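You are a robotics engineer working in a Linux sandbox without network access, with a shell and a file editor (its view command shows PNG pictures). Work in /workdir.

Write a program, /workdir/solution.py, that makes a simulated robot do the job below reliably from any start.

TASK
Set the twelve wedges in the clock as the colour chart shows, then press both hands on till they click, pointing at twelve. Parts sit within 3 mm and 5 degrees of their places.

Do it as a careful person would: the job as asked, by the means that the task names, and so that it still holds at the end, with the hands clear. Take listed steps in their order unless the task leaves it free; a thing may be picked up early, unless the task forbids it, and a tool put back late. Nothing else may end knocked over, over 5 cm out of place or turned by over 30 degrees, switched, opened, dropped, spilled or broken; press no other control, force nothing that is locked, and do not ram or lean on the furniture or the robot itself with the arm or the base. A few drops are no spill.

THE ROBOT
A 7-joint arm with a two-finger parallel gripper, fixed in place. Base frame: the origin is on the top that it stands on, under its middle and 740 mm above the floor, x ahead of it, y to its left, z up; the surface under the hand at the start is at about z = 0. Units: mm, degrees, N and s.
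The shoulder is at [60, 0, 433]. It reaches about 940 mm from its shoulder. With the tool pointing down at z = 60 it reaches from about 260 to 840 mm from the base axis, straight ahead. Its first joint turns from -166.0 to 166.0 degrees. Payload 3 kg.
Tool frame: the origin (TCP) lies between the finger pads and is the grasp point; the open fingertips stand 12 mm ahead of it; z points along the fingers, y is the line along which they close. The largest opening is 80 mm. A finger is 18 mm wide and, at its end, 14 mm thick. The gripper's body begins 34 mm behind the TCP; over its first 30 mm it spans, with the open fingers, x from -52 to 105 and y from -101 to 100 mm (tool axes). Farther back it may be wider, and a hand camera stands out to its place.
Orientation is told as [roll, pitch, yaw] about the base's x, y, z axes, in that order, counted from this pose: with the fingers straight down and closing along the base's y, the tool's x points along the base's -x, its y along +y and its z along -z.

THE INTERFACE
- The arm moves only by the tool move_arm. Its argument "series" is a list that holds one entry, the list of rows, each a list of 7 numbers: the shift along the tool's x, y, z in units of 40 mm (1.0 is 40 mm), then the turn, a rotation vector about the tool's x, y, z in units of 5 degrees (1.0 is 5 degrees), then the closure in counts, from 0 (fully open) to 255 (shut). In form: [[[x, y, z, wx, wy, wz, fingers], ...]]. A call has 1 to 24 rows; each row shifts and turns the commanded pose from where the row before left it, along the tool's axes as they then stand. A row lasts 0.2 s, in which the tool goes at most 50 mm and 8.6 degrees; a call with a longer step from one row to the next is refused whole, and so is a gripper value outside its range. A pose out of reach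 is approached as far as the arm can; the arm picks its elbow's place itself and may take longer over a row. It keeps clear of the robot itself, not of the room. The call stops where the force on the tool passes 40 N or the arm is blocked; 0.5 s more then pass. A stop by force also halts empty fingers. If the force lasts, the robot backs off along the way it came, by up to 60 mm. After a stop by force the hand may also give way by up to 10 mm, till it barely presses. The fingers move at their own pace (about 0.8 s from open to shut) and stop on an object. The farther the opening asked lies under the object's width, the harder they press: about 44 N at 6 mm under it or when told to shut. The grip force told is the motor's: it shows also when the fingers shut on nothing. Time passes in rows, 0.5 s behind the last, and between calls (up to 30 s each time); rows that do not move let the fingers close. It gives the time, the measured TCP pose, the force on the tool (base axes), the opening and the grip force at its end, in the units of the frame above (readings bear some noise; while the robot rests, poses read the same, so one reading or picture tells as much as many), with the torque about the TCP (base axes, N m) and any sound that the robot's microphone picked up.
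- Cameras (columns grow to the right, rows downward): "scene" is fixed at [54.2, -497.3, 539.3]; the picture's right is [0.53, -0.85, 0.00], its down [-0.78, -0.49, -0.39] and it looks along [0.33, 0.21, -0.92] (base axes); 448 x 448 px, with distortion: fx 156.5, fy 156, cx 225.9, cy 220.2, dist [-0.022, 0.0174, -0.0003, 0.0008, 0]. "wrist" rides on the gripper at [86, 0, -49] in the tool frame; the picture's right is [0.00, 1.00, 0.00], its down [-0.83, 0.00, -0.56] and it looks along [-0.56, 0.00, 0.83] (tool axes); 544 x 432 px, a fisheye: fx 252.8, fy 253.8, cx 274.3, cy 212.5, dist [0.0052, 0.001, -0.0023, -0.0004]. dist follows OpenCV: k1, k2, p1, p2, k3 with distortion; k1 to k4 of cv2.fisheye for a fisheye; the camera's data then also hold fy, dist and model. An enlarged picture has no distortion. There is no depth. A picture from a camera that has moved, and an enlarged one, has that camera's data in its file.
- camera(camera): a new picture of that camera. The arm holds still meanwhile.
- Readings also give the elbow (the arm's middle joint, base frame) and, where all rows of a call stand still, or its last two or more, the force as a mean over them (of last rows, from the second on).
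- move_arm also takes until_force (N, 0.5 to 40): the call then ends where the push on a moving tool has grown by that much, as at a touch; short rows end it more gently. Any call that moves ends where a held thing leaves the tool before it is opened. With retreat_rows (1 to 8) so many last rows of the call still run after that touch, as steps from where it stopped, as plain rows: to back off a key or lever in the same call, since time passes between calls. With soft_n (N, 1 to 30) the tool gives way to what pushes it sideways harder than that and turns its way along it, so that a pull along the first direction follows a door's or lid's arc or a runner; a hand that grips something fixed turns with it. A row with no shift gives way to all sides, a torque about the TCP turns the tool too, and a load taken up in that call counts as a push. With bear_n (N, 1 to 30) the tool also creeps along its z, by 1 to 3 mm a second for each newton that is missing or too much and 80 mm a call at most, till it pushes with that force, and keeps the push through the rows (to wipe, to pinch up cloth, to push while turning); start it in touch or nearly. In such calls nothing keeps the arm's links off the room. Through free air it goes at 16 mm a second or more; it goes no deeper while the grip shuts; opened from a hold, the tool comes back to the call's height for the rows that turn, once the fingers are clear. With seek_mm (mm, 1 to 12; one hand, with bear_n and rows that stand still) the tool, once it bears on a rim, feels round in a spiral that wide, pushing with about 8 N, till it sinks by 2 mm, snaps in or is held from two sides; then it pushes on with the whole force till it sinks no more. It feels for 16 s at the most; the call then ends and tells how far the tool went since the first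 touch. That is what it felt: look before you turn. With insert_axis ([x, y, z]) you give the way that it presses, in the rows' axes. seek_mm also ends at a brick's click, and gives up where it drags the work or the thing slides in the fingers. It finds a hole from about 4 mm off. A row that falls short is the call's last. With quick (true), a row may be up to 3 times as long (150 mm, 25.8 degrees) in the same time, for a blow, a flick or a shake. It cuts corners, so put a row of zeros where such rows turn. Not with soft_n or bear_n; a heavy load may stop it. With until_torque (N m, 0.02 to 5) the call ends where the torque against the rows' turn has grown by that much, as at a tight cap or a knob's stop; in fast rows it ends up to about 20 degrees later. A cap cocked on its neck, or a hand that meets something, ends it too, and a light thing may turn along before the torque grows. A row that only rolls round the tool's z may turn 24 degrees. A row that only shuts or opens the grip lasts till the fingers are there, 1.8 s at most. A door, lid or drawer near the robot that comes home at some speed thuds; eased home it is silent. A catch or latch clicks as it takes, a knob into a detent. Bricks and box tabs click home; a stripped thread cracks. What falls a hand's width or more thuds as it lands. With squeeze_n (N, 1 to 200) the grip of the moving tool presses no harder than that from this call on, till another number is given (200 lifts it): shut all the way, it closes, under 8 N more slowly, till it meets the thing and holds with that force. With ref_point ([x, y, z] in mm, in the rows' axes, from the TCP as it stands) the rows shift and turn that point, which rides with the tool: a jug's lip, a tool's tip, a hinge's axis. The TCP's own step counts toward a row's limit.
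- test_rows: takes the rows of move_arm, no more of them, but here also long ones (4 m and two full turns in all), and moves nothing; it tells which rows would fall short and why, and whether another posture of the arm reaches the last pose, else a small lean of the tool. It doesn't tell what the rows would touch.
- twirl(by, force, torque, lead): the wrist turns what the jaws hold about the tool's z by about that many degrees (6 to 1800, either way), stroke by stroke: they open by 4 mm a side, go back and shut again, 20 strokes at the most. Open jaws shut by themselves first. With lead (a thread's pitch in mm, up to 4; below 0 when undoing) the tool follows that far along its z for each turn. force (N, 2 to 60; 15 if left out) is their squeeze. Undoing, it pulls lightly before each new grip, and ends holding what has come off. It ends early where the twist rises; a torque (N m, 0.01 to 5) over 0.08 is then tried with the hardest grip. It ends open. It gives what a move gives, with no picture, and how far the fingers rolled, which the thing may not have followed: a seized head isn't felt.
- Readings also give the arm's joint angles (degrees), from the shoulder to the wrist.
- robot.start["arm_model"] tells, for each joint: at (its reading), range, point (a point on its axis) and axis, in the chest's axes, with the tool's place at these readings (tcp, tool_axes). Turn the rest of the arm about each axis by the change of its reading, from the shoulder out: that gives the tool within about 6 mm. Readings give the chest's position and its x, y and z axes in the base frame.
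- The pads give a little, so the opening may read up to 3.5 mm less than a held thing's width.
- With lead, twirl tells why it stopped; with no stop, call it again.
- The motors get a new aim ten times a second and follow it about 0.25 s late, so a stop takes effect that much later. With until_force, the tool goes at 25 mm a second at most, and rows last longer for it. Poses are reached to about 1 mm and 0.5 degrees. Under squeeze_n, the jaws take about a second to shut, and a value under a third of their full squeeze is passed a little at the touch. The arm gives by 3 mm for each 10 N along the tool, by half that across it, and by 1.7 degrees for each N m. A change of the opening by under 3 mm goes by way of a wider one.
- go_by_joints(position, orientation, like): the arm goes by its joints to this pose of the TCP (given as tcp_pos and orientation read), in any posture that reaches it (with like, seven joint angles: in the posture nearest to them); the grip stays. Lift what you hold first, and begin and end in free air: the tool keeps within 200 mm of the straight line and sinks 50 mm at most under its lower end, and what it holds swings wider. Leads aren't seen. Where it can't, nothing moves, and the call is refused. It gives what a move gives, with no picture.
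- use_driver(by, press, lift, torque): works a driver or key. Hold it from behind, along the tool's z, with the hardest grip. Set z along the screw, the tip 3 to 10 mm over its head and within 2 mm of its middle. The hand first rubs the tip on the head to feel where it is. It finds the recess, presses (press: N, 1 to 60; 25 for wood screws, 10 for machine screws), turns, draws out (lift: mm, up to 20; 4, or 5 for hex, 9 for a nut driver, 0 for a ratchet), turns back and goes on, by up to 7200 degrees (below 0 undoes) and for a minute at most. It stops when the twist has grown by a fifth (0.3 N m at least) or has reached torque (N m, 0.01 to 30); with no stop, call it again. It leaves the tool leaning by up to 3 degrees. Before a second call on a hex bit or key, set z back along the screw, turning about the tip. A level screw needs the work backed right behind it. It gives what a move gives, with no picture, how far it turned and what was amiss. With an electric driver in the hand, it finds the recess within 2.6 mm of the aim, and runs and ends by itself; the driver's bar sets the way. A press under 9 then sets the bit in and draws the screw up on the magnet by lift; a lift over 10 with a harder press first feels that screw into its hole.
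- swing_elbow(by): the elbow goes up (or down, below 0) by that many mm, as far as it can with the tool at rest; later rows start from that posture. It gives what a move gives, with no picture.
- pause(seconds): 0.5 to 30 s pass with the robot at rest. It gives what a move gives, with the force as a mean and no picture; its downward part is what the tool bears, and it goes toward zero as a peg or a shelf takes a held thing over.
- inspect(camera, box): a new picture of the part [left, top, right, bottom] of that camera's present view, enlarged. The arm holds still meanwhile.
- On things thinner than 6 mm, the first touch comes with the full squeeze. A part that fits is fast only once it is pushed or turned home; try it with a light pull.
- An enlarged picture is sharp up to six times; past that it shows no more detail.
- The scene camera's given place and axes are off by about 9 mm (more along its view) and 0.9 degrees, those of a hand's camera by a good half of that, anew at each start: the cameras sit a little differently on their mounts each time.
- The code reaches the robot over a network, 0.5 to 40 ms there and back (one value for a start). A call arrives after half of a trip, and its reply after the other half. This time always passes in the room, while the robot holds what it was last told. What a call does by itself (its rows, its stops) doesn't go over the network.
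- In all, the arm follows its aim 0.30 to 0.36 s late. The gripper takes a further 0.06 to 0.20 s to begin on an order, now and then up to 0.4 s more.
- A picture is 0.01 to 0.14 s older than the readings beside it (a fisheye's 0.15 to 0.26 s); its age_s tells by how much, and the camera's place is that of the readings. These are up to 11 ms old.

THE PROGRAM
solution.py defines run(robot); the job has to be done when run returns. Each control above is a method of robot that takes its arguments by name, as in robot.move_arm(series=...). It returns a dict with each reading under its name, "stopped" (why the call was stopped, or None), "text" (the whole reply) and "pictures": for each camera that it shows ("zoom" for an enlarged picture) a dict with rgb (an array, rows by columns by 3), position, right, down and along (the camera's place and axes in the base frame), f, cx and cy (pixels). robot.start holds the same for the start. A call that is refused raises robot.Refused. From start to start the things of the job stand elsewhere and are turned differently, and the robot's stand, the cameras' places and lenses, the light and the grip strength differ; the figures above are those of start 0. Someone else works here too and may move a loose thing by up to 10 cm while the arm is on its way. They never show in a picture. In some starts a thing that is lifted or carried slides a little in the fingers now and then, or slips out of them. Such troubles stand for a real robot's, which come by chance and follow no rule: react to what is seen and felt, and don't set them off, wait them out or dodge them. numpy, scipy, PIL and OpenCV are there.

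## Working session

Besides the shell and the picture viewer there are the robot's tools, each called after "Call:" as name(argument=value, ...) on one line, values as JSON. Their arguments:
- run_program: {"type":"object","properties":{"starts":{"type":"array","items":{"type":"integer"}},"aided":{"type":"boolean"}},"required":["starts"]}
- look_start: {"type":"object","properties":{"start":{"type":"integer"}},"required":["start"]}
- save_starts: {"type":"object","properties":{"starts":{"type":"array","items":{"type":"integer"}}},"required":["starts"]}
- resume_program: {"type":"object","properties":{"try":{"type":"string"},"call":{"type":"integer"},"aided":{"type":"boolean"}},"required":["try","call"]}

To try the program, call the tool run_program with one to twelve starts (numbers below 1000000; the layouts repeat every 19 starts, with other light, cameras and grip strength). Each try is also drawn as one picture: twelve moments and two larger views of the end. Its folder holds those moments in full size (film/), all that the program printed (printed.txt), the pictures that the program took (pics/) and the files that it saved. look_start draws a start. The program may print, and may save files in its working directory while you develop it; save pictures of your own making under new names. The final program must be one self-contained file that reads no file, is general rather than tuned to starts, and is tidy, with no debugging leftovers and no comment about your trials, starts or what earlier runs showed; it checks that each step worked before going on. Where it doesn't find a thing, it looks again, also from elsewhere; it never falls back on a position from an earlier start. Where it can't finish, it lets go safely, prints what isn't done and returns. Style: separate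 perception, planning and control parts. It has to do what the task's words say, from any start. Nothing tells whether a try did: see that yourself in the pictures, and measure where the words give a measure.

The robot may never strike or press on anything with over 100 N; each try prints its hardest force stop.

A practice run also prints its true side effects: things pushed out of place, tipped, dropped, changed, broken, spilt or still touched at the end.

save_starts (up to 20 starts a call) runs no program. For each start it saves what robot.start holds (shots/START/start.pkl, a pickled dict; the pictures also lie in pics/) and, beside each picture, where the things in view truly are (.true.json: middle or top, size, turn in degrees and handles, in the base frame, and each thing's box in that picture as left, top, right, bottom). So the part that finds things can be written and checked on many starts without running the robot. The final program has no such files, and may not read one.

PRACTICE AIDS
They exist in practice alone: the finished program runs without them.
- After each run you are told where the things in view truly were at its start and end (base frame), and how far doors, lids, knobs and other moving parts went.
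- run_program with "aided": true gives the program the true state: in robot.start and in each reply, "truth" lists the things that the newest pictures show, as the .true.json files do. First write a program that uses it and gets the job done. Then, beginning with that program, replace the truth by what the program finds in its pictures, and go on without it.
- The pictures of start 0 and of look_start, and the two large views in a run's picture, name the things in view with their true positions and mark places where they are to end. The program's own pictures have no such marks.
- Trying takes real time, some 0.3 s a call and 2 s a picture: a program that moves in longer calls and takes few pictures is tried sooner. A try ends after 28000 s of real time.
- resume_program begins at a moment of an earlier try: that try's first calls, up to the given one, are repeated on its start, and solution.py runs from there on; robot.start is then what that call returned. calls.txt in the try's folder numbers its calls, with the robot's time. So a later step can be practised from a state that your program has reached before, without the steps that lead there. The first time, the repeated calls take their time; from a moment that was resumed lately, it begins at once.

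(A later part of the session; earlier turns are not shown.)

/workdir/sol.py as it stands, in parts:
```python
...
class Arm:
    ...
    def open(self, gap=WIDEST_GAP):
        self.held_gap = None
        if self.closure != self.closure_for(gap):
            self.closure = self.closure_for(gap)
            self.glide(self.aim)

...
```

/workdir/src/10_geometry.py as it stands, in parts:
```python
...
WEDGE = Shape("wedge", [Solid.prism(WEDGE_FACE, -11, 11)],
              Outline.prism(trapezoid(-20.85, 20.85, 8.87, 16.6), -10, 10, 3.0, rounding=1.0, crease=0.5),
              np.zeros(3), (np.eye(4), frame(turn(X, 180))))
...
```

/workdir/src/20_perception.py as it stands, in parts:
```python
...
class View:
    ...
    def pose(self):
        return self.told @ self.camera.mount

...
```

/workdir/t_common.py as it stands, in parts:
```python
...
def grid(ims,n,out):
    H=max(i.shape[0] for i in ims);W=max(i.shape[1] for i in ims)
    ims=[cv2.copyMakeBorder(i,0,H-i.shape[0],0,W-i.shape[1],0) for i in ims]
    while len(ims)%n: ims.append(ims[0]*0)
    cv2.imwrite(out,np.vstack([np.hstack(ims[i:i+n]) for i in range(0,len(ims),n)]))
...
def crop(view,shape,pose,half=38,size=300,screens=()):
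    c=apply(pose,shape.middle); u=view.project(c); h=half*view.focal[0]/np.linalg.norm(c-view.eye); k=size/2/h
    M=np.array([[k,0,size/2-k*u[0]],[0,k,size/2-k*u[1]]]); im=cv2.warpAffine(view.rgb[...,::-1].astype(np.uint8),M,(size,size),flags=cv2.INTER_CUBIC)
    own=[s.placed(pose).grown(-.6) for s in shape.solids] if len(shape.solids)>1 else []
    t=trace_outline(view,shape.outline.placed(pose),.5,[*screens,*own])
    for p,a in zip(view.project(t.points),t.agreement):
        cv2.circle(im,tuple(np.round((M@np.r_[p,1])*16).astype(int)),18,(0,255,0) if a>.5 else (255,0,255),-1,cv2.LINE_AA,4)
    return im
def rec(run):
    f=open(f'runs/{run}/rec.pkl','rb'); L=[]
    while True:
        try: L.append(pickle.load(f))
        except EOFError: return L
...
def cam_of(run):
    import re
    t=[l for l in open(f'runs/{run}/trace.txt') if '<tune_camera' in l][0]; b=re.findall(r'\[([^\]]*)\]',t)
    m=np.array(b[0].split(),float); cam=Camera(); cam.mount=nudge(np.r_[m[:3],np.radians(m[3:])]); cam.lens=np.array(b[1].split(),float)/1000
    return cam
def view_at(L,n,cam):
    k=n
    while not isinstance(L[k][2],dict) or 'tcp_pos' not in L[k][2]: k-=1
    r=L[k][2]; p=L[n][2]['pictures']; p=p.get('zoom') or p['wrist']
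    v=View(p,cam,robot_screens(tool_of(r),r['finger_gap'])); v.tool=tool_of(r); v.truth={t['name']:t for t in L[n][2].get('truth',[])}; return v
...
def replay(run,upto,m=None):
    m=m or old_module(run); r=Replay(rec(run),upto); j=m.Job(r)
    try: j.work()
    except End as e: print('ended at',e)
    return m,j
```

```bash
cd /workdir && sed -n 330,600p src/40_control.py; cat t_common.py tv.py devtools.py src/dev_tail.py ed.py build.sh
```

```text
    # ---- Handling

    def still_there(self, part):
        """Checks from just above a part that it lies where it was seen, and sharpens its pose."""
        view, screens = self.arm.look_at_fingers(), self.scene.large_solids() + self.scene.part_solids(without=part)
        fit = fit_resting([view], part.shape, part.pose, self.scene.dial, screens, play=0.7)
        if fit.count < 10:
            return True
        if fit.score > 0.55:
            part.pose = fit.pose
        return fit.score > 0.55

    def pick_up(self, part, pick):
        """Takes the part. Returns whether it is in the fingers; if not, its place has been looked at again."""
        arm = self.arm
        arm.open(max(pick.opening, arm.gap))
        if not self.travel(pick.before):
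            return False
        if self.still_there(part):
            tool = part.pose @ pick.grip.tool
            arm.open(pick.opening)
            arm.glide(shifted(tool, pick.before[:3, 3] - pick.tool[:3, 3]), tool, stride=5, touch=5)
            if np.linalg.norm(arm.tool[:3, 3] - tool[:3, 3]) < 2.5 and arm.shut(pick.grip.width):
                self.held, self.grip, self.in_hand = part, pick.grip, pose_in_fingers(part, pick.grip, arm.tool)
                self.scene.forget(part)
                arm.glide(shifted(arm.aim, 0.2 * pick.lift), shifted(arm.aim, pick.lift), stride=12)
                return True
            arm.open(pick.opening)
            arm.glide(pick.before, stride=12)
        arm.open()
        self.look_for_lost(part.middle)
        return False

    def measure_held(self, view):
        fit = fit_held(view, self.held.shape, self.arm.tool, self.in_hand, self.grip.skew)
        if fit.score > 0.5:
            self.in_hand = fit.pose
        return fit.score > 0.5

    def let_go(self, put):
        """Opens the fingers and draws them straight up."""
        part, self.held = self.held, None
        part.pose = self.arm.tool @ self.in_hand
        self.arm.open(put.opening)
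        self.arm.glide(shifted(self.arm.aim, 8 * Z), shifted(self.arm.aim, self.planner.HOVER * Z), stride=8)
        return part

    def lay_down(self):
        """Lays the held part on a free spot and looks how it has come to lie."""
        arm = self.arm
        self.measure_held(arm.look_at_fingers())
        put = self.planner.plan_laying(self.held, self.in_hand, arm.gap + 0.7, arm.tool[:3, 3])
        if put is None or not self.travel(put.above):
            raise Stuck(f"no place was found to lay the {self.held.name} down")
        arm.glide(shifted(put.tool, -4 * Z), stride=4, touch=3)
        part = self.let_go(put)
        self.look_for_lost(part.middle)

    def plan_seating(self):
        part = self.held
        goals = [self.scene.seat(part) @ symmetry for symmetry in part.shape.symmetries]
        goal = min(goals, key=lambda goal: lean_of(goal @ inverse(self.in_hand)))
        return self.planner.put_at(part, goal, self.in_hand, self.arm.gap + 0.7, leeway=1.2)

    def height_over(self, put):
        return self.arm.tool[2, 3] - put.tool[2, 3]

    def lower_into(self, put, entry):
        """Comes down in stages, each setting right what the readings show, until it touches."""
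        arm = self.arm
        for height in (entry + 7, entry + 2):
            midway = (self.height_over(put) + height) / 2
            if not arm.steer(shifted(put.tool, midway * Z), shifted(put.tool, height * Z), stride=4, touch=4):
                return
        arm.steer(shifted(put.tool, (entry + 1.2) * Z), shifted(put.tool, -3 * Z), stride=1.5, touch=4)

    def feel_for_opening(self):
        """Slides the held part about under a light push until it sinks. Returns whether it did."""
        arm = self.arm
        arm.bear(2)
        along = arm.tool[:3, 1] * [1, 1, 0]
        axes, rim = np.array([np.cross(along, Z), along]), arm.tool[2, 3]
        lowest = rim
        for step in np.diff(SWEEP, axis=0):
            arm.bear(2, step @ axes)
            while arm.tool[2, 3] < lowest - 0.5:
                lowest = arm.tool[2, 3]
                arm.bear(3.5, rows=5, soft_n=1)
                if arm.tool[2, 3] < rim - 2.5:
                    return True
        return False

    def press_home(self, put, force):
        """Pushes on straight down. Returns whether a click was heard."""
        self.arm.glide(shifted(self.arm.aim, -(max(self.height_over(put), 0) + 3 + 0.3 * force) * Z), stride=1.0, touch=force)
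        return heard_click(self.arm.text)

    def seat_held(self):
        """Fits the held part to the dial; where that fails, lays it down."""
        arm, part = self.arm, self.held
        entry = ENTRY_HEIGHTS[part.shape]
        for _ in range(5):
            put = self.plan_seating()
            if put is None or not (self.is_over(put) or self.travel(put.above)):
                break
            view = arm.look_at_fingers()
            if not self.measure_held(view):
                break
            if not self.follow_dial([view]):
                self.find_dial_again()
                continue
            put = self.plan_seating()
            if put is None or not self.is_over(put):
                continue
            self.lower_into(put, entry)
            early = self.height_over(put) - entry
            if (early < -2.5 or early < 4 and self.feel_for_opening()) and self.settle(put):
                return self.check_seated(self.let_go(put))
            arm.glide(shifted(arm.tool, (self.planner.HOVER - self.height_over(put)) * Z), stride=10)
            if abs(early) < 4:
                self.correct_depth(early)
        self.lay_down()

    def correct_depth(self, early):
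        """A touch that came early means that the held part is lower than it looked, along the line of sight."""
        sight = unit(apply(self.in_hand, self.held.shape.middle) - LENS)
        self.in_hand = shifted(self.in_hand, sight * early / max(-self.arm.tool[2, :3] @ sight, 0.5))

    def is_over(self, put):
        error = twist_of(inverse(put.above) @ self.arm.tool)
        return np.linalg.norm(error[:3]) < 12 and np.degrees(np.linalg.norm(error[3:])) < 12

    def settle(self, put):
        """Pushes a part that has entered the rest of the way. Returns whether it is home."""
        if self.held.shape is WEDGE:
            if self.height_over(put) > 0.7:
                self.arm.bear(4, rows=8, soft_n=1)
            return self.height_over(put) < 2.5
        clicked = heard_click(self.arm.text)
        for force in (6, 10, 16, 24):
            if not clicked and self.height_over(put) < (10 if force < 12 else 5):
                clicked = self.press_home(put, force)
        if clicked:
            self.clicked.add(self.held.name)
        return clicked or self.height_over(put) < 1.2

    def check_seated(self, part):
        """Looks from above whether the part that was just let go sits in its place."""
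        scene = self.scene
        scene.loose.append(part)
        view = self.arm.look_at_fingers()
        self.follow_dial([view])
        screens = scene.part_solids(without=part) + [DIAL_BODY.placed(scene.dial).grown(-0.8)]
        fit = fit_part([view], part.shape, scene.seat(part), (2, 1.2, 0.7), springs((2, 2, 0.3), (0.5, 0.5, 5)), screens)
        part.pose = fit.pose
        scene.enter(part)
        if fit.score < 0.6 or part not in scene.fitted:
            self.look_for_lost(part.middle)

    # ---- The job

    def next_step(self, parts):
        """The part to handle next, its pick, and whether that leads straight to its seat."""
        planner = self.planner
        parts = sorted(parts, key=lambda part: (self.rounds[part.name] // 2, not planner.is_cramped(part), part.hour))
        for part in parts:
            plan = planner.plan_fitting(part)
            if plan:
                return part, plan[0], True
            plan = planner.is_cramped(part) and planner.plan_shifting(part)
            if plan:
                return part, plan[0], False
        for part in parts:
            plan = planner.plan_shifting(part)
            if plan:
                return part, plan[0], False
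        return None

    def fit_all(self, shape):
        """Fits the loose parts of one kind, as far as that can be done."""
        while True:
            parts = [part for part in self.scene.loose if part.shape is shape and self.rounds[part.name] < self.ROUNDS_PER_PART]
            step = self.next_step(parts)
            if step is None:
                return
            part, pick, straight = step
            self.rounds[part.name] += 1
            try:
                if self.pick_up(part, pick):
                    self.seat_held() if straight else self.lay_down()
            except Slipped:
                print(f"The {part.name} slipped out of the fingers.")
                self.held, place = None, self.arm.tool[:3, 3]
                self.back_off()
                self.arm.open()
                self.look_for_lost(place)

    def is_done(self, shape):
        return sum(part.shape is shape for part in self.scene.fitted) == (12 if shape is WEDGE else 1)

    def fit_and_check(self, *shapes):
        """Fits these kinds in their order, each only once the one before is done, and then looks the dial over."""
        for _ in range(3):
            for shape in shapes:
                self.fit_all(shape)
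                if not self.is_done(shape):
                    break
            self.arm.open()
            self.examine(self.scene.dial[:3, 3], 150)
            if all(map(self.is_done, shapes)):
                return True
            self.search()
        return False

    def work(self):
        self.search(self.map_table())
        if self.fit_and_check(WEDGE):
            self.fit_and_check(WEDGE, HOUR_HAND, MINUTE_HAND)

    def finish(self):
        """Lets go of anything still held where it cannot fall, and takes the hand clear."""
        arm = self.arm
        if arm.held_gap is not None:
            arm.glide(shifted(arm.tool, -arm.tool[2, 3] * Z), stride=5, touch=3)
            self.held = None
            arm.open(arm.gap + 8)
        if arm.tool[2, 3] < 150:
            self.back_off()
        arm.open()

    def report(self):
        fitted = {part.name: self.scene.misfit(part) for part in self.scene.fitted}
        astray = [name for name in PART_NAMES if name not in fitted]
        undone = [", ".join(astray) + " not in place"] if astray else []
        undone += [f"{part.name} not heard to click" for part in self.scene.fitted
                   if part.shape is not WEDGE and part.name not in self.clicked]
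        if undone:
            print("Not done: " + "; ".join(undone) + ".")
        else:
            distance, degrees = np.max(list(fitted.values()), axis=0)
            print(f"Done: all parts sit within {distance:.1f} mm and {degrees:.1f} degrees of their places; both hands clicked.")


def heard_click(text):
    return any(line.startswith("heard") and ("snap" in line or "click" in line) for line in text.splitlines())


def run(robot):
    job = Job(robot)
    try:
        job.work()
    except (Stuck, robot.Refused) as reason:
        print(f"Stopped early: {reason}.")
    with contextlib.suppress(Slipped, robot.Refused):
        job.finish()
    job.report()
import pickle,time,numpy as np,cv2
from sol import *
import sol
np.set_printoptions(linewidth=200,suppress=True,precision=2)
STARTS=(1,3,4,8,9,11,14,17)
def ori2R(o): return Rotation.from_euler('xyz',o,degrees=True).as_matrix()@np.diag([-1.,1,-1])
def load(s,run='012'):
    L=pickle.load(open(f'runs/{run}_start{s}/log.pkl','rb'))
    try: T=pickle.load(open(f'runs/{run}_start{s}/truth.pkl','rb'))
    except OSError: T=None
    cam=Camera(); V={}; tool=None
    for tag,r in L:
        if 'tcp_pos' in r: tool=frame(ori2R(r['orientation']),r['tcp_pos']); gap=r['finger_gap']
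        for k,p in r.get('pictures',{}).items():
            if k=='scene': continue
            scr=sol.robot_screens(tool,gap) if tool is not None and hasattr(sol,'robot_screens') else ()
            v=View(p,cam,scr); v.tool=tool; V.setdefault(tag,[]).append(v)
    return V,T,cam
def true_dial(T):
    d=T['clock dial']; a=d['yaw']+90; return level_frame(*d['centre'][:2],0,a)@frame(origin=(-10,0,0))
def draw(view,outline,pose,im=None,reach=1,screens=(),k=1):
    if im is None: im=cv2.resize(view.rgb[...,::-1].astype(np.uint8),None,fx=k,fy=k,interpolation=cv2.INTER_CUBIC)
    t=trace_outline(view,outline.placed(pose),reach,screens)
    for p,a in zip(view.project(t.points),t.agreement):
        cv2.circle(im,tuple(np.round(((p+.5)*k-.5)*16).astype(int)),12,(0,255,0) if a>.5 else (255,0,255),-1,cv2.LINE_AA,4)
    return im
def grid(ims,n,out):
    H=max(i.shape[0] for i in ims);W=max(i.shape[1] for i in ims)
    ims=[cv2.copyMakeBorder(i,0,H-i.shape[0],0,W-i.shape[1],0) for i in ims]
    while len(ims)%n: ims.append(ims[0]*0)
    cv2.imwrite(out,np.vstack([np.hstack(ims[i:i+n]) for i in range(0,len(ims),n)]))
def loadc(s,run='012'):
    V,T,cam=load(s,run); cam.mount,dial,cam.lens=pickle.load(open('v/mounts.pkl','rb'))[s]; return V,T,cam,dial
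def crop(view,shape,pose,half=38,size=300,screens=()):
    c=apply(pose,shape.middle); u=view.project(c); h=half*view.focal[0]/np.linalg.norm(c-view.eye); k=size/2/h
    M=np.array([[k,0,size/2-k*u[0]],[0,k,size/2-k*u[1]]]); im=cv2.warpAffine(view.rgb[...,::-1].astype(np.uint8),M,(size,size),flags=cv2.INTER_CUBIC)
    own=[s.placed(pose).grown(-.6) for s in shape.solids] if len(shape.solids)>1 else []
    t=trace_outline(view,shape.outline.placed(pose),.5,[*screens,*own])
    for p,a in zip(view.project(t.points),t.agreement):
        cv2.circle(im,tuple(np.round((M@np.r_[p,1])*16).astype(int)),18,(0,255,0) if a>.5 else (255,0,255),-1,cv2.LINE_AA,4)
    return im
def rec(run):
    f=open(f'runs/{run}/rec.pkl','rb'); L=[]
    while True:
        try: L.append(pickle.load(f))
        except EOFError: return L
def tool_of(r): return frame(ori2R(r['orientation']),r['tcp_pos'])
def cam_of(run):
    import re
    t=[l for l in open(f'runs/{run}/trace.txt') if '<tune_camera' in l][0]; b=re.findall(r'\[([^\]]*)\]',t)
    m=np.array(b[0].split(),float); cam=Camera(); cam.mount=nudge(np.r_[m[:3],np.radians(m[3:])]); cam.lens=np.array(b[1].split(),float)/1000
    return cam
def view_at(L,n,cam):
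    k=n
    while not isinstance(L[k][2],dict) or 'tcp_pos' not in L[k][2]: k-=1
    r=L[k][2]; p=L[n][2]['pictures']; p=p.get('zoom') or p['wrist']
    v=View(p,cam,robot_screens(tool_of(r),r['finger_gap'])); v.tool=tool_of(r); v.truth={t['name']:t for t in L[n][2].get('truth',[])}; return v
class End(Exception): pass
class Replay:
    class Refused(Exception): pass
    def __init__(s,L,upto): s.L=L; s.start=L[0][2]; s.n=0; s.upto=upto
    def __getattr__(s,name):
        def call(**k):
            s.n+=1
            if s.n>s.upto or s.n>=len(s.L) or s.L[s.n][0]!=name: raise End(s.n)
            r=s.L[s.n][2]
            if isinstance(r,tuple): raise s.Refused(r[1])
            return r
        return call
def old_module(run):
    import types
    src=open(f'runs/{run}/solution.py').read().split('# ---------------- development')[0]; import sys
    m=types.ModuleType('old'); sys.modules['old']=m; exec(compile(src,f'runs/{run}/solution.py','exec'),m.__dict__); return m
def replay(run,upto,m=None):
    m=m or old_module(run); r=Replay(rec(run),upto); j=m.Job(r)
    try: j.work()
    except End as e: print('ended at',e)
    return m,j
"""compact trace: python tv.py run [from [to]]; -a for all lines"""
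import sys,re
a=[x for x in sys.argv[1:] if x!='-a']; full='-a' in sys.argv
lo=int(a[1]) if len(a)>1 else 0; hi=int(a[2]) if len(a)>2 else 10**9
out=[]
for l in open(f'runs/{a[0]}/trace.txt'):
    m=re.match(r'\s*(\d+)\s+(\d+)\s+(\d+) (.*)',l)
    if not m: out.append(l.rstrip()); continue
    n,t=int(m[1]),m[4].strip()
    if not lo<=n<=hi: continue
    t=re.sub(r'\s+',' ',t).replace('[ ','[').replace(' ]',']')
    if not full:
        sc=re.search(r'Fit\(([\d.]+),(\d+)',t)
        if t.startswith(('<next_step','>search','<search','>look_for','<back_off','<pick_up True','<sort_out','<shut True','>feel')): continue
        if t.startswith('~move_arm') and 'touch' in t and 'heard' not in t: continue
        if t.startswith('<fit_dial') and (float(sc[1])>.8 or int(sc[2])<20): continue
        if t.startswith('<fit_resting') and float(sc[1])>.75: continue
        if t.startswith('<fit_held'):
            d=[abs(float(x)) for x in re.search(r'd\[(.*)\]',t)[1].split()]
            if float(sc[1])>.82 and max(d)<1.5: continue
        if t.startswith('<lower_into'):
            e=[float(x) for x in re.search(r'err\[(.*?)\]',t)[1].split()]
            if e[2]<1.5: continue
        if t.startswith('<settle True'): continue
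        if t.startswith('<check_seated') and 'True' in t: out[-1]+=' OK'; continue
        if t.startswith('<find_parts'): t='<found '+' '.join(re.findall(r'(\w{3})\[[^\]]*\]t\d+s0(\.\d+)',t).__iter__().__class__ and [x+y for x,y in re.findall(r'(\w{3})\[[^\]]*\]t\d+s0(\.\d+)',t)]); out[-1]+=' '+t; continue
        t=t.replace('>pick_up ','').replace('Pick','')
    out.append(f'{n} {t}'[:230])
print('\n'.join(out))
"""Dev only: records every call to rec.pkl and traces the Job's steps into trace.txt."""
import pickle,time,traceback,functools,os,json,numpy as np
class Halt(Exception): pass
class Rec:
    def __init__(s,robot,log):
        s._r=robot; s.Refused=robot.Refused; s.start=robot.start; s._f=open('rec.pkl','wb'); pickle.dump(('start',{},robot.start),s._f); s._log=log; s.n=0; s.clock=0
    def __getattr__(s,name):
        def call(**k):
            s.n+=1
            try: r=getattr(s._r,name)(**k)
            except s.Refused as e:
                pickle.dump((name,k,('refused',str(e))),s._f); s._log(f'!REFUSED {name} {e}'); raise
            pickle.dump((name,k,r),s._f); s._f.flush(); s.clock=r.get('clock',s.clock)
            h=[l for l in r['text'].split('\n') if l.startswith('heard') or 'out of reach' in l or 'fall short' in l]
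            if r.get('stopped') or h: s._log(f"  ~{name} {(r.get('stopped') or '').replace('the force on the tool changed by as much as was asked; the commanded pose now lies on the row','touch')[:70].split(chr(39))[0]} {str(h)[:200] if h else ''} {r.get('tcp_pos')} F{r.get('contact_force')}")
            return r
        return call
def instrument(G,log):
    np.set_printoptions(suppress=True,linewidth=250)
    def f(v):
        if isinstance(v,G['Part']): return v.name
        if isinstance(v,G['Fit']): return f'Fit({v.score:.2f},{v.count:.0f})'
        if isinstance(v,G['Pick']): return f"Pick(w{v.grip.width:.0f} open{v.opening:.0f} lean{G['lean_of'](v.tool):.0f} at{v.tool[:3,3].round()})"
        if isinstance(v,G['Put']): return f"Put(lean{G['lean_of'](v.tool):.0f})"
        if isinstance(v,G['Shape']): return v.name
        if isinstance(v,np.ndarray): return str((v[:3,3] if v.shape==(4,4) else v).round(1))
        if isinstance(v,(tuple,list)): return '['+','.join(f(x) for x in v[:6])+']'
        if isinstance(v,G['View']): return 'V'
        return str(round(v,2) if isinstance(v,float) else v)[:30]
    def tr(owner,name,post=None,pre=True):
        fn=owner[name] if isinstance(owner,dict) else getattr(owner,name)
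        @functools.wraps(fn)
        def w(*a,**k):
            args=' '.join(f(x) for x in (a if isinstance(owner,dict) else a[1:]))
            if pre: log(f'>{name} {args}')
            r=fn(*a,**k); t=post(r,*a) if post else f(r)
            if t not in(None,'None'): log(f'  <{name} {t}')
            return r
        if isinstance(owner,dict): owner[name]=w
        else: setattr(owner,name,w)
    J=G['Job']; tw=lambda T:(lambda t:np.r_[t[:3],np.degrees(t[3:])].round(2))(G['twist_of'](T))
    for n in ('examine','look_for_lost','lay_down','find_dial_again','back_off','pick_up','search'): tr(J,n)
    tr(J,'travel',lambda r,*a:None if r else 'FAILED '+f(a[1]),False)
    tr(J,'next_step',None,False); tr(J,'still_there',lambda r,*a:None if r else 'NO',False)
    tr(J,'tune_camera',lambda r,j:f'{tw(j.camera.mount)} {(j.camera.lens*1000).round(1)} dial {f(j.scene.dial)} {G["yaw_of"](j.scene.dial):.1f}',False)
    tr(G,'fit_held',lambda r,v,s,t,ih,sc:f'{f(r)} d{np.r_[(r.pose-ih)[:3,3].round(2),tw(r.pose@G["inverse"](ih))[3:]]}',False)
    tr(G,'fit_dial',lambda r,v,d,*a:f'{f(r)} d{tw(G["inverse"](d)@r.pose)[[0,1,2,5]]}',False)
    tr(G,'find_parts',lambda r,*a:' '.join(f'{p.shape.name[:3]}{p.middle.round()}t{G["angle_between"](p.pose[:3,2],G["Z"]):.0f}s{p.score:.2f}' for p in r),False)
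    tr(J,'lower_into',lambda r,j,put,e:f'err{(j.arm.tool@j.in_hand-put.tool@j.in_hand)[:3,3].round(2)} rot{tw(G["inverse"](put.tool)@j.arm.tool)[3:]} lean{G["lean_of"](put.tool):.0f}',False)
    tr(J,'settle',lambda r,j,put:f'{r} h{j.height_over(put):.1f}',False)
    tr(J,'check_seated',lambda r,j,p:f'{p.name} fitted={p in j.scene.fitted} {tw(G["inverse"](j.scene.seat(p))@p.pose)}',False)
    fr=G['fit_resting']
    def fit_resting(views,shape,pose,*a,**k):
        r=fr(views,shape,pose,*a,**k)
        if len(views)==1: log(f'  <fit_resting {f(r)} d{tw(G["inverse"](pose)@r.pose)} z{r.pose[2,3]:.1f}')
        return r
    G['fit_resting']=fit_resting
    tr(J,'feel_for_opening'); tr(J,'correct_depth'); tr(J,'press_home',lambda r,j,put,fo:f'{r} {fo}N h{j.height_over(put):.1f}',False)
    tr(J,'sort_out',lambda r,j:f'loose {len(j.scene.loose)} fitted {len(j.scene.fitted)}',False)
    tr(G['Arm'],'shut',lambda r,a,w:f'{r} gap {a.gap} for {w:.1f}',False)
def wrap(G):
    run=G['run']
    def dev_run(robot):
        t0=time.time(); out=open('trace.txt','w'); rec=None
        def log(s): out.write(f'{rec.n if rec else 0:4d} {rec.clock if rec else 0:5.0f} {time.time()-t0:5.0f} {s}\n'); out.flush()
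        rec=Rec(robot,log); instrument(G,log)
        cfg=json.load(open('/workdir/dev.json')) if os.path.exists('/workdir/dev.json') else {}
        if cfg.get('survey_only'): G['Job'].fit_and_check=lambda *a:None
        if cfg.get('max_parts'):
            ns=G['Job'].next_step; cnt=[0]
            def next_step(j,p):
                cnt[0]+=1
                if cnt[0]>cfg['max_parts']: raise G['Stuck']('dev limit')
                return ns(j,p)
            G['Job'].next_step=next_step
        try: run(rec)
        except Exception: log(traceback.format_exc()); print(traceback.format_exc()[-500:])
        log('end'); print(f'calls {rec.n} sim {rec.clock:.0f} real {time.time()-t0:.0f} cpu {time.process_time():.0f}')
    return dev_run


# ---------------- development harness ----------------
import sys; sys.path.insert(0, '/workdir')
import devtools
run = devtools.wrap(globals())
def sub(path, old, new, count=1):
    s=open(path).read(); assert old in s, (path, old[:60]); open(path,'w').write(s.replace(old,new,count))
def between(path, a, b, new):
    s=open(path).read(); i=s.index(a); j=s.index(b,i) if b else len(s); open(path,'w').write(s[:i]+new+s[j:])
G,P,N,C='src/10_geometry.py','src/20_perception.py','src/30_planning.py','src/40_control.py'
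#!/bin/bash
cd /workdir; cat src/[1-8]*.py > sol.py
if [ "$1" = dev ]; then cat sol.py src/dev_tail.py > solution.py; elif [ "$1" = final ]; then cp sol.py solution.py; fi
```

```bash
cd /workdir && python tv.py 018_start4 | cut -c1-200 | head -230
```

```text
29 <tune_camera [2.23 -2.07 0.35 0.19 0.17 0.21] [-0.7 3.1 1.7] dial [282.5 274.5 -0.] 10.1
29 >examine [263.1 594.1] 147.07 0 <found wed.88 wed.89 wed.95 wed.88 wed.85 wed.88
38 >examine [292.5 -76.] 153.4 0 <found wed.88 wed.94 wed.92 wed.90 wed.96 wed.97
48 >examine [453. 536.] 110 0 <found hou.88
58 >examine [591. 23.] 110 0 <found min.85
69 wedge 5 (w44 open64 lean45 at[383. 56. 31.])
82 <lower_into err[-0.31 0.05 5.41] rot[0.41 -0.43 -0.11] lean45
85 <feel_for_opening True OK
89 wedge 1 (w44 open64 lean0 at[230. 508. 30.]) OK
107 wedge 2 (w44 open64 lean0 at[354. -83. 30.]) OK
124 wedge 3 (w44 open64 lean0 at[346. 579. 30.])
131 >examine [345.6 578.6 19.] 190 <found 
140 <pick_up False
140 wedge 3 (w44 open64 lean0 at[346. 579. 30.])
154 <lower_into err[0.1 0.55 5.31] rot[0. 0.06 -0.11] lean0
194 <feel_for_opening True OK
198 wedge 4 (w44 open64 lean15 at[247. 678. 32.])
213 <lower_into err[0.94 -0.01 5.81] rot[-0.19 0. -0.03] lean15
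217 <feel_for_opening True OK
221 wedge 6 (w44 open64 lean0 at[322. 481. 30.]) OK
240 wedge 7 (w36 open56 lean31 at[209. 75. 34.])
252 <fit_held Fit(0.89,37) d[0.01 -0.08 1.7 0.42 -0.01 -1.21]
255 <lower_into err[0.45 0.5 4.01] rot[0.16 0.19 0.05] lean45
261 <feel_for_opening True OK
265 wedge 8 (w44 open64 lean0 at[231. 576. 30.]) OK
282 wedge 9 (w44 open64 lean7 at[328. -12. 32.])
295 <lower_into err[0.83 -0.24 6.81] rot[-0.02 -0.39 0.16] lean8
305 <feel_for_opening True OK
310 wedge 10 (w44 open64 lean0 at[416. 621. 30.])
323 <lower_into err[0.63 0.06 5.69] rot[0. -0.07 -0.06] lean0
349 <feel_for_opening True OK
353 wedge 11 (w44 open64 lean0 at[344. -156. 22.]) OK
371 wedge 12 (w34 open54 lean30 at[250. 4. 30.])
390 <fit_dial Fit(0.71,34) d[0.25 0.15 0. -0.04] OK
391 >examine [283.4 276.3 -0.] 150 <found 
400 hour hand (w18 open38 lean3 at[456. 541. 19.])
414 ~move_arm stopped in row 12: touch ['heard: snap'] [288.0, 275.5, 44.7] F[-0.3, 0.7, -2.6] OK
418 minute hand (w18 open38 lean15 at[596. 24. 16.])
429 <fit_held Fit(0.80,56) d[-3.37 0.1 0.99 -0.57 -13.8 0.71]
432 <fit_held Fit(0.79,57) d[-0.01 0.04 0.55 -0.13 -0.05 0.17]
435 <lower_into err[-0.29 -0.34 7.45] rot[-0.19 -0.25 0.16] lean1
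479 <feel_for_opening False
480 >correct_depth -1.56
482 <fit_held Fit(0.82,57) d[-3.59 0.08 2.14 -0.35 0.86 0.74]
485 <lower_into err[0.53 -0.38 6.71] rot[0.01 -0.02 -0.42] lean2
497 <feel_for_opening True
498 <press_home False 6N h-1.3
499 <press_home False 10N h-1.4
500 <press_home False 16N h-3.3
501 <press_home False 24N h-5.9
505 >examine [283.8 274.9 47.] 190 <found hou.78
514 >examine [283.8 274.9 47.] 260 <found hou.76
538 >examine [322.2 282.1] 159.3 35
539 !REFUSED go_by_joints it found no way there; nothing moved
539 >back_off <found hou.78
554 !REFUSED go_by_joints it found no way there; nothing moved
554 >back_off
557 !REFUSED go_by_joints it found no way there; nothing moved
557 >back_off
560 !REFUSED go_by_joints it found no way there; nothing moved
560 >back_off
562 <travel FAILED [-71.3 324.5 480.]
577 >examine [322.4 282.2] 159.07 -35 <found hou.82
589 <check_seated minute hand fitted=False [0.45 -0.46 -0.01 0.01 -0.02 2.27]
590 >examine [283.6 275.6 -0.] 150 <found hou.80
614 >examine [322.2 280.6] 158.98 35
615 !REFUSED go_by_joints it found no way there; nothing moved
615 >back_off <found hou.73
629 >examine [369. -199.] 110 35 <found 
654 !REFUSED go_by_joints it found no way there; nothing moved
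654 >back_off
657 !REFUSED go_by_joints it found no way there; nothing moved
657 >back_off
660 !REFUSED go_by_joints it found no way there; nothing moved
660 >back_off
662 <travel FAILED [-71.3 324.5 480.]
662 >examine [322.4 280.9] 158.81 -35 <found hou.81
672 >examine [283.8 275.6 -0.] 150 <found hou.75
696 >examine [322.3 282.1] 159.19 35
697 !REFUSED go_by_joints it found no way there; nothing moved
697 >back_off <found hou.69
712 !REFUSED go_by_joints it found no way there; nothing moved
712 >back_off
715 !REFUSED go_by_joints it found no way there; nothing moved
715 >back_off
718 !REFUSED go_by_joints it found no way there; nothing moved
718 >back_off
720 <travel FAILED [-71.3 324.5 480.]
735 >examine [322.5 280.7] 158.68 -35 <found hou.83
747 >examine [283.7 275.5 -0.] 150 <found hou.78
771 >examine [322.3 282.2] 159.15 35
772 !REFUSED go_by_joints it found no way there; nothing moved
772 >back_off <found hou.74
787 !REFUSED go_by_joints it found no way there; nothing moved
787 >back_off
790 !REFUSED go_by_joints it found no way there; nothing moved
790 >back_off
793 !REFUSED go_by_joints it found no way there; nothing moved
793 >back_off
795 <travel FAILED [-71.3 324.5 480.]
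810 >examine [322.4 282.2] 159.07 -35 <found hou.81
822 end
```

```bash
cd /workdir && python tv.py 018_start14 | cut -c1-200 | head -120; cat runs/018_start14/printed.txt
```

```text
29 <tune_camera [4.32 -0.85 4.01 -0.48 -0.58 -0.18] [-0.1 2. 1.3] dial [296.8 179.9 -0.] -4.1
29 >examine [271.5 542.] 146.7 0 <found wed.87 wed.89 wed.90 wed.81 hou.85
38 >examine [297. 372.5] 127.97 0 <found wed.91 wed.86
47 >examine [370.5 -179.5] 152.78 0 <found wed.93 wed.87 min.89
56 >examine [235.5 -55.] 148.09 0 <found wed.93 wed.97
65 >examine [87. -223.] 110 0 <found wed.92
74 >examine [435. 170.] 110 0 <found 
101 >examine [168. -13.] 110 35 <found wed.77
110 >examine [335.7 178.7] 159.43 35 <found 
119 wedge 5 (w29 open49 lean30 at[303. -10. 34.])
129 <fit_held Fit(0.97,34) d[4.51 0.06 0.5 2.13 -9.21 1.73]
129 >lay_down
135 >examine [400.3 -40.3 19.3] 190 <found wed.97
144 wedge 5 (w29 open49 lean30 at[408. -41. 34.])
150 <shut False gap 0.0 for 29.5
153 >examine [399.8 -40. 19.] 190 <found wed.97
162 <pick_up False
162 wedge 6 (w44 open64 lean8 at[365. 350. 26.])
169 >lay_down
176 >examine [121.9 380.5 11.8] 190 <found wed.96
185 wedge 6 (w30 open50 lean23 at[128. 378. 25.])
196 <fit_held Fit(0.87,47) d[0.6 0.06 -0.32 1.6 1.65 1.49] OK
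204 wedge 1 (w44 open64 lean0 at[230. 397. 30.]) OK
221 wedge 2 (w44 open64 lean0 at[426. -252. 22.]) OK
238 wedge 3 (w44 open64 lean22 at[311. 471. 33.])
250 <fit_held Fit(0.81,43) d[-0.01 0.08 0.11 0. -0.05 0.] OK
257 wedge 4 (w44 open64 lean8 at[226. 618. 24.]) OK
276 wedge 8 (w44 open64 lean0 at[231. 465. 30.])
287 <fit_held Fit(0.92,38) d[0.55 -0.08 0.01 -0. -1.52 -0.03]
290 <lower_into err[0.4 0.82 5.69] rot[-0.2 0.18 0.1] lean1
297 <feel_for_opening True OK
301 wedge 9 (w44 open64 lean8 at[320. -105. 32.])
309 !REFUSED go_by_joints it found no way there; nothing moved
309 >back_off
314 <fit_held Fit(0.93,33) d[0.46 0.05 -0.84 0.01 2.13 0.01]
314 >lay_down
321 >examine [280.5 399.7 20.1] 190 <found wed.91 min.70
330 wedge 9 (w44 open64 lean7 at[282. 401. 32.]) OK
347 wedge 10 (w44 open64 lean0 at[290. 597. 22.]) OK
364 wedge 11 (w44 open64 lean30 at[92. -230. 26.])
379 <lower_into err[-0.19 -0.05 4.66] rot[-0.43 -0. -0.3] lean30
382 <feel_for_opening True
386 <fit_dial Fit(0.79,60) d[0.11 -0.01 0. -0.08] OK
386 wedge 5 (w33 open53 lean30 at[339. -49. 30.]) OK
402 wedge 12 (w44 open64 lean47 at[178. -114. 21.])
410 >lay_down
412 <fit_held Fit(0.90,29) d[-1.32 0.06 -0.17 0.01 -2.51 0.01]
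416 >examine [400.7 -39.9 17.5] 190 <found wed.96
425 wedge 12 (w44 open64 lean0 at[400. -39. 30.]) OK
443 >examine [297.1 180.7 -0.] 150 <found 
452 >examine [296.9 180.3 -0.] 150 <found 
461 >examine [296.8 180.4 -0.] 150 <found 
470 end
Not done: wedge 7, hour hand, minute hand not in place.
calls 470 sim 864 real 1012 cpu 167
```

```bash
cd /workdir && python tv.py 018_start4 398 512 -a | grep -v "~move_arm stopped" | cut -c1-200 | head -70; cat > t_a.py <<'E'
from t_common import *
run='018_start4'; L=rec(run); cam=cam_of(run)
for n in range(416,515):
    name,k,r=L[n]
    if not isinstance(r,dict): continue
    t={x['name']:x for x in r.get('truth',[])}
    mh=t.get('minute hand')
    if name in('inspect','camera') or 494<n<505 or n<436: print(n,name,{a:b for a,b in k.items() if a!='series'},r.get('tcp_pos'),r.get('orientation'),r.get('contact_force'),r.get('finger_gap'), mh and {a:b for a,b in mh.items() if a in('centre','yaw','size','tilt')})
print(mh)
E
python t_a.py
```

```text
400 <fit_dial Fit(0.88,396) d[-0.55 -0.49 -0. 0.06]
400 <find_parts
400 <sort_out loose 2 fitted 12
400 <next_step [hour hand,Pick(w18 open38 lean3 at[456. 541. 19.]),True]
400 >pick_up hour hand Pick(w18 open38 lean3 at[456. 541. 19.])
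404 <fit_resting Fit(0.83,67) d[-0.43 -0.25 0.69 -0.09 -0.48 -0.15] z2.7
407 <shut True gap 17.0 for 18.0
408 <pick_up True
411 <fit_held Fit(0.90,38) d[-0. 0.06 -0.32 0.04 -0.04 0.3]
411 <fit_dial Fit(0.84,70) d[-0.46 -0.72 0. 0.06]
414 <lower_into err[0.25 -0.42 0.17] rot[-0.11 -0.19 0.17] lean22
414 <settle True h0.2
418 <fit_dial Fit(0.86,40) d[1.05 -0.54 0. -0.17]
418 <check_seated hour hand fitted=True [-0.16 0.05 -0.01 -0. -0.02 -0.44]
418 <next_step [minute hand,Pick(w18 open38 lean15 at[596. 24. 16.]),True]
418 >pick_up minute hand Pick(w18 open38 lean15 at[596. 24. 16.])
423 <fit_resting Fit(0.88,78) d[-0.03 0.06 0. -0. -0. 0.55] z-0.0
425 <shut True gap 16.8 for 18.0
426 <pick_up True
429 <fit_held Fit(0.80,56) d[-3.37 0.1 0.99 -0.57 -13.8 0.71]
429 <fit_dial Fit(0.87,38) d[-0.57 0.69 0. 0.12]
432 <fit_held Fit(0.79,57) d[-0.01 0.04 0.55 -0.13 -0.05 0.17]
432 <fit_dial Fit(0.90,40) d[0.31 -0.28 0. 0.04]
435 <lower_into err[-0.29 -0.34 7.45] rot[-0.19 -0.25 0.16] lean1
435 >feel_for_opening
479 <feel_for_opening False
480 >correct_depth -1.56
482 <fit_held Fit(0.82,57) d[-3.59 0.08 2.14 -0.35 0.86 0.74]
482 <fit_dial Fit(0.90,41) d[0.03 0.16 0. -0.03]
485 <lower_into err[0.53 -0.38 6.71] rot[0.01 -0.02 -0.42] lean2
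485 >feel_for_opening
497 <feel_for_opening True
498 <press_home False 6N h-1.3
499 <press_home False 10N h-1.4
500 <press_home False 16N h-3.3
501 <press_home False 24N h-5.9
501 <settle True h-5.9
505 <fit_dial Fit(0.86,36) d[-0.22 -0.01 0. -0.07]
505 >look_for_lost [283.8 274.9 47.]
505 >examine [283.8 274.9 47.] 190
416 move_arm {} [288.8, 275.9, 86.1] [0.1, -22.5, -170.0] [0.1, 0.4, 0.1] 26.9 {'centre': [589.0, 7.0, 7.0], 'size': [18.0, 58.0, 14.0], 'yaw': 151.0, 'tilt': 0}
417 pause {'seconds': 0.8} [288.7, 275.9, 85.9] [0.1, -22.5, -170.0] [0.5, -0.1, -0.7] 26.9 {'centre': [589.0, 7.0, 7.0], 'size': [18.0, 58.0, 14.0], 'yaw': 151.0, 'tilt': 0}
418 inspect {'camera': 'wrist', 'box': [149, 132, 399, 382]} None None None None {'centre': [589.0, 7.0, 7.0], 'size': [18.0, 58.0, 14.0], 'yaw': 151.0, 'tilt': 0}
419 move_arm {} [288.7, 276.0, 85.9] [0.1, -22.5, -170.0] [-0.7, -0.1, 0.2] 38.1 {'centre': [589.0, 7.0, 7.0], 'size': [18.0, 58.0, 14.0], 'yaw': 151.0, 'tilt': 0}
420 go_by_joints {'position': [435.5977452251308, 148.33679056706325, 117.54361574589564], 'orientation': [3.8024781564089425, -18.662114561831903, 101.47665113544798], 'like': [10.471327334360508, 22.120310327046216, 10.304366221509925, 146.76472043162596, 51.311113332672264, 19.54176864352779, -131.81235194736965]} [435.5, 148.0, 117.7] [3.9, -18.7, 101.3] [-0.6, -0.2, 0.7] 38.1 {'centre': [589.0, 7.0, 7.0], 'size': [18.0, 58.0, 14.0], 'yaw': 151.0, 'tilt': 0}
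421 go_by_joints {'position': [582.7569667608327, 20.200855979370374, 68.78512235588983], 'orientation': [1.2761806119905066e-06, -15.000011282099972, 15.169426651730449], 'like': [-5.664958363437788, 40.59217189003116, 9.398126171634237, 133.76000710608855, 15.756403346953027, -8.877098818878261, -30.32864818312184]} [583.0, 20.2, 68.8] [-0.1, -15.0, 15.2] [0.8, -0.3, 0.5] 38.1 {'centre': [589.0, 7.0, 7.0], 'size': [18.0, 58.0, 14.0], 'yaw': 151.0, 'tilt': 0}
422 pause {'seconds': 0.8} [582.8, 20.3, 69.1] [-0.1, -15.0, 15.3] [-0.2, 0.7, 0.8] 38.1 {'centre': [589.0, 7.0, 7.0], 'size': [18.0, 58.0, 14.0], 'yaw': 151.0, 'tilt': 0}
423 inspect {'camera': 'wrist', 'box': [149, 132, 399, 382]} None None None None {'centre': [589.0, 7.0, 7.0], 'size': [18.0, 58.0, 14.0], 'yaw': 151.0, 'tilt': 0}
424 move_arm {'until_force': 5} [595.8, 23.0, 15.9] [-0.1, -15.0, 15.8] [0.5, 0.5, -0.3] 38.1 {'centre': [589.0, 7.0, 7.0], 'size': [18.0, 58.0, 14.0], 'yaw': 151.0, 'tilt': 0}
425 move_arm {} [595.8, 23.1, 15.9] [-0.1, -15.0, 15.8] [-0.1, 0.5, -0.1] 16.8 {'centre': [583.0, 8.0, 8.0], 'size': [18.0, 58.0, 14.0], 'yaw': 137.0, 'tilt': 1}
426 move_arm {} [596.1, 24.9, 79.8] [-0.1, -15.0, 15.8] [0.3, 0.5, 0.5] 16.8 {'centre': [583.0, 10.0, 72.0], 'size': [18.0, 58.0, 14.0], 'yaw': 137.0, 'tilt': 1}
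427 go_by_joints {'position': [286.66020967568244, 272.52792484504715, 96.89900210971619], 'orientation': [-0.00022958857986421128, -15.000632973931173, 144.69871749814544], 'like': [51.12483275342234, 23.037149891705152, 2.9015081859954988, 151.28322480287449, 67.21463945612203, 15.055627897527835, -157.4152261665339]} [286.7, 272.6, 96.5] [-0.2, -15.1, 144.8] [-0.3, 0.5, 0.2] 16.8 {'centre': [306.0, 271.0, 89.0], 'size': [18.0, 58.0, 14.0], 'yaw': -95.0, 'tilt': 1}
428 pause {'seconds': 0.8} [286.6, 272.7, 96.4] [-0.2, -15.1, 144.8] [0.6, -0.2, 0.0] 16.8 {'centre': [306.0, 271.0, 89.0], 'size': [18.0, 58.0, 14.0], 'yaw': -95.0, 'tilt': 1}
429 inspect {'camera': 'wrist', 'box': [149, 132, 399, 382]} None None None None {'centre': [306.0, 271.0, 89.0], 'size': [18.0, 58.0, 14.0], 'yaw': -95.0, 'tilt': 1}
430 go_by_joints {'position': [285.5386267177465, 273.3552754408675, 98.2092819259561], 'orientation': [-0.6658961975791893, -1.1966607860705283, 145.44990518576645], 'like': [47.18388568019528, 23.080662703874104, 4.246232539979512, 159.46901760645002, 7.961236867098331, -3.0943017420492653, -102.30622637353126]} [285.7, 273.1, 97.6] [-0.8, -1.3, 145.4] [0.4, -0.1, 0.0] 16.8 {'centre': [306.0, 271.0, 94.0], 'size': [18.0, 58.0, 14.0], 'yaw': -95.0, 'tilt': 14}
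431 pause {'seconds': 0.8} [285.7, 273.1, 97.6] [-0.8, -1.4, 145.4] [-0.2, 0.5, 0.0] 16.8 {'centre': [307.0, 271.0, 94.0], 'size': [18.0, 58.0, 14.0], 'yaw': -95.0, 'tilt': 14}
432 inspect {'camera': 'wrist', 'box': [149, 132, 399, 382]} None None None None {'centre': [307.0, 271.0, 94.0], 'size': [18.0, 58.0, 14.0], 'yaw': -95.0, 'tilt': 14}
433 move_arm {'until_force': 4} [285.4, 273.4, 75.5] [-0.5, -1.0, 145.9] [-0.7, 1.1, 0.1] 16.8 {'centre': [306.0, 272.0, 72.0], 'size': [18.0, 58.0, 14.0], 'yaw': -94.0, 'tilt': 15}
434 move_arm {'until_force': 4} [286.5, 273.2, 69.6] [-1.0, -1.0, 145.5] [-0.5, 0.2, -0.1] 16.8 {'centre': [307.0, 271.0, 66.0], 'size': [18.0, 58.0, 14.0], 'yaw': -95.0, 'tilt': 15}
435 move_arm {'until_force': 4} [285.7, 272.8, 66.2] [-0.6, -1.4, 145.5] [-0.7, 0.1, 0.8] 16.8 {'centre': [307.0, 271.0, 63.0], 'size': [18.0, 58.0, 14.0], 'yaw': -95.0, 'tilt': 14}
482 inspect {'camera': 'wrist', 'box': [149, 132, 399, 382]} None None None None {'centre': [308.0, 269.0, 95.0], 'size': [18.0, 58.0, 14.0], 'yaw': -95.0, 'tilt': 14}
495 move_arm {'bear_n': 2, 'insert_axis': [0.034899496702500976, 0.02092966232700927, 0.999171644095643]} [289.6, 271.0, 65.6] [-1.2, -1.9, 146.8] [-0.5, -0.3, 0.1] 16.8 {'centre': [310.0, 270.0, 62.0], 'size': [18.0, 58.0, 14.0], 'yaw': -94.0, 'tilt': 13}
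496 move_arm {'bear_n': 2, 'insert_axis': [0.033155178388526274, 0.020930906074764062, 0.999231019993332]} [290.0, 270.8, 64.4] [-1.2, -1.9, 146.8] [1.4, -1.8, 0.2] 16.8 {'centre': [311.0, 269.0, 61.0], 'size': [18.0, 58.0, 14.0], 'yaw': -94.0, 'tilt': 13}
497 move_arm {'bear_n': 3.5, 'insert_axis': [0.033155178388526274, 0.020930906074764062, 0.999231019993332], 'soft_n': 1} [290.5, 270.5, 61.5] [-1.2, -1.9, 146.8] [2.1, -0.5, 0.0] 16.8 {'centre': [311.0, 269.0, 58.0], 'size': [18.0, 58.0, 14.0], 'yaw': -94.0, 'tilt': 13}
498 move_arm {'until_force': 6} [290.9, 269.8, 57.9] [-1.2, -1.8, 146.7] [1.3, -0.7, -0.2] 16.8 {'centre': [312.0, 268.0, 54.0], 'size': [18.0, 58.0, 14.0], 'yaw': -94.0, 'tilt': 13}
499 move_arm {'until_force': 10} [290.9, 269.7, 57.8] [-1.2, -1.9, 146.7] [1.7, -1.1, 0.4] 16.8 {'centre': [312.0, 268.0, 54.0], 'size': [18.0, 58.0, 14.0], 'yaw': -94.0, 'tilt': 13}
500 move_arm {'until_force': 16} [290.6, 270.2, 55.9] [-1.2, -1.8, 146.7] [1.7, -1.5, -0.3] 16.8 {'centre': [312.0, 268.0, 50.0], 'size': [18.0, 58.0, 14.0], 'yaw': -94.0, 'tilt': 2}
501 move_arm {'until_force': 24} [291.1, 269.7, 53.3] [-1.3, -1.8, 146.7] [2.2, -6.7, 18.7] 16.8 {'centre': [313.0, 267.0, 45.0], 'size': [18.0, 58.0, 14.0], 'yaw': -95.0, 'tilt': 10}
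502 move_arm {} [291.1, 269.6, 53.4] [-1.2, -1.9, 146.7] [0.8, 0.8, 0.5] 26.1 {'centre': [318.0, 259.0, 32.0], 'size': [18.0, 58.0, 14.0], 'yaw': -177.0, 'tilt': 90}
503 move_arm {} [289.5, 270.4, 86.9] [-1.2, -1.9, 146.7] [0.7, -0.3, 0.8] 26.1 {'centre': [318.0, 259.0, 32.0], 'size': [18.0, 58.0, 14.0], 'yaw': -177.0, 'tilt': 90}
504 pause {'seconds': 0.8} [289.5, 270.3, 86.8] [-1.2, -1.9, 146.7] [-0.2, 0.2, -0.6] 26.1 {'centre': [318.0, 259.0, 32.0], 'size': [18.0, 58.0, 14.0], 'yaw': -177.0, 'tilt': 90}
505 inspect {'camera': 'wrist', 'box': [149, 132, 399, 382]} None None None None {'centre': [318.0, 259.0, 32.0], 'size': [18.0, 58.0, 14.0], 'yaw': -177.0, 'tilt': 90}
508 inspect {'camera': 'wrist', 'box': [132, 70, 416, 354]} None None None None {'centre': [318.0, 259.0, 32.0], 'size': [18.0, 58.0, 14.0], 'yaw': -177.0, 'tilt': 90}
511 inspect {'camera': 'wrist', 'box': [132, 70, 416, 354]} None None None None {'centre': [318.0, 259.0, 32.0], 'size': [18.0, 58.0, 14.0], 'yaw': -177.0, 'tilt': 90}
514 inspect {'camera': 'wrist', 'box': [132, 70, 416, 354]} None None None None {'centre': [318.0, 259.0, 32.0], 'size': [18.0, 58.0, 14.0], 'yaw': -177.0, 'tilt': 90}
{'name': 'minute hand', 'centre': [318.0, 259.0, 32.0], 'size': [18.0, 58.0, 14.0], 'yaw': -177.0, 'tilt': 90, 'foot_top_z': [19.0, 45.0]}
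```

```bash
cd /workdir && grep -il slipped runs/*/printed.txt; cat > t_a.py <<'E'
from t_common import *
run='018_start14'
m,j=replay(run,119)
pickle.dump([(p.shape.name,p.pose,p.score,p.hour) for p in j.scene.loose],open('v/loose14.pkl','wb'))
for p in j.scene.loose: print(p.name,p.middle,p.score,p.pose[:3,0],p.pose[:3,2])
L=rec(run)
print([t for t in L[110][2]['truth'] if 'green' in t['name']])
cam=cam_of(run)
p=[p for p in j.scene.loose if p.name=='wedge 7'][0]
ims=[crop(view_at(L,n,cam),WEDGE,p.pose,half=70,size=400) for n in range(100,111) if L[n][0]=='inspect']
grid(ims,3,'v/a.png')
E
time python t_a.py
```

```text
ended at 120
wedge 12 [ 169.77 -115.     13.15] 0.966076284994585 [ 0.09 -0.99  0.04] [-0.23  0.02  0.97]
wedge 5 [301.92  -1.61  19.  ] 0.9328224640211286 [-0.16  0.99 -0.  ] [0. 0. 1.]
wedge 2 [ 426.36 -251.55   11.  ] 0.9299566222720266 [-0.67 -0.75 -0.  ] [ 0. -0.  1.]
wedge 11 [  83.31 -228.16   11.  ] 0.9150698632041958 [0.26 0.96 0.  ] [-0. -0.  1.]
wedge 1 [230.32 397.7   19.  ] 0.9131275429413966 [1.   0.09 0.  ] [-0. -0.  1.]
wedge 9 [ 321.24 -104.79   19.  ] 0.9043289903745888 [-0.66  0.75 -0.  ] [-0.  0.  1.]
wedge 4 [226.34 619.4   11.  ] 0.9002851562366199 [ 0.88 -0.48 -0.  ] [-0. -0.  1.]
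wedge 3 [310.58 465.56  19.  ] 0.8994730208273024 [ 1.   -0.06 -0.  ] [ 0. -0.  1.]
minute hand [ 412.5 -152.7   14. ] 0.8943504996207753 [-0.77 -0.64 -0.  ] [-0. -0.  1.]
wedge 8 [230.88 465.45  19.  ] 0.8853486012356503 [ 0.99 -0.13  0.  ] [-0. -0.  1.]
wedge 6 [364.42 349.12  15.36] 0.8565036398639788 [-0.99  0.13  0.08] [ 0.02 -0.41  0.91]
hour hand [419.   507.96  14.  ] 0.849766772346618 [-0.06 -1.   -0.  ] [-0. -0.  1.]
wedge 10 [290.02 597.06  11.  ] 0.8070841654320879 [-0.07  1.   -0.  ] [0. 0. 1.]
wedge 7 [167.55 -19.19  13.52] 0.7712540023979971 [ 0.04 -0.98  0.18] [-1.   -0.04  0.  ]
[{'name': 'green wedge', 'centre': [167.0, -20.0, 14.0], 'size': [36.0, 44.0, 22.0], 'yaw': -87.0, 'tilt': 90, 'foot_top_z': [-8.0, 35.0]}]
real	0m39.093s
user	0m48.737s
sys	0m0.703s
```

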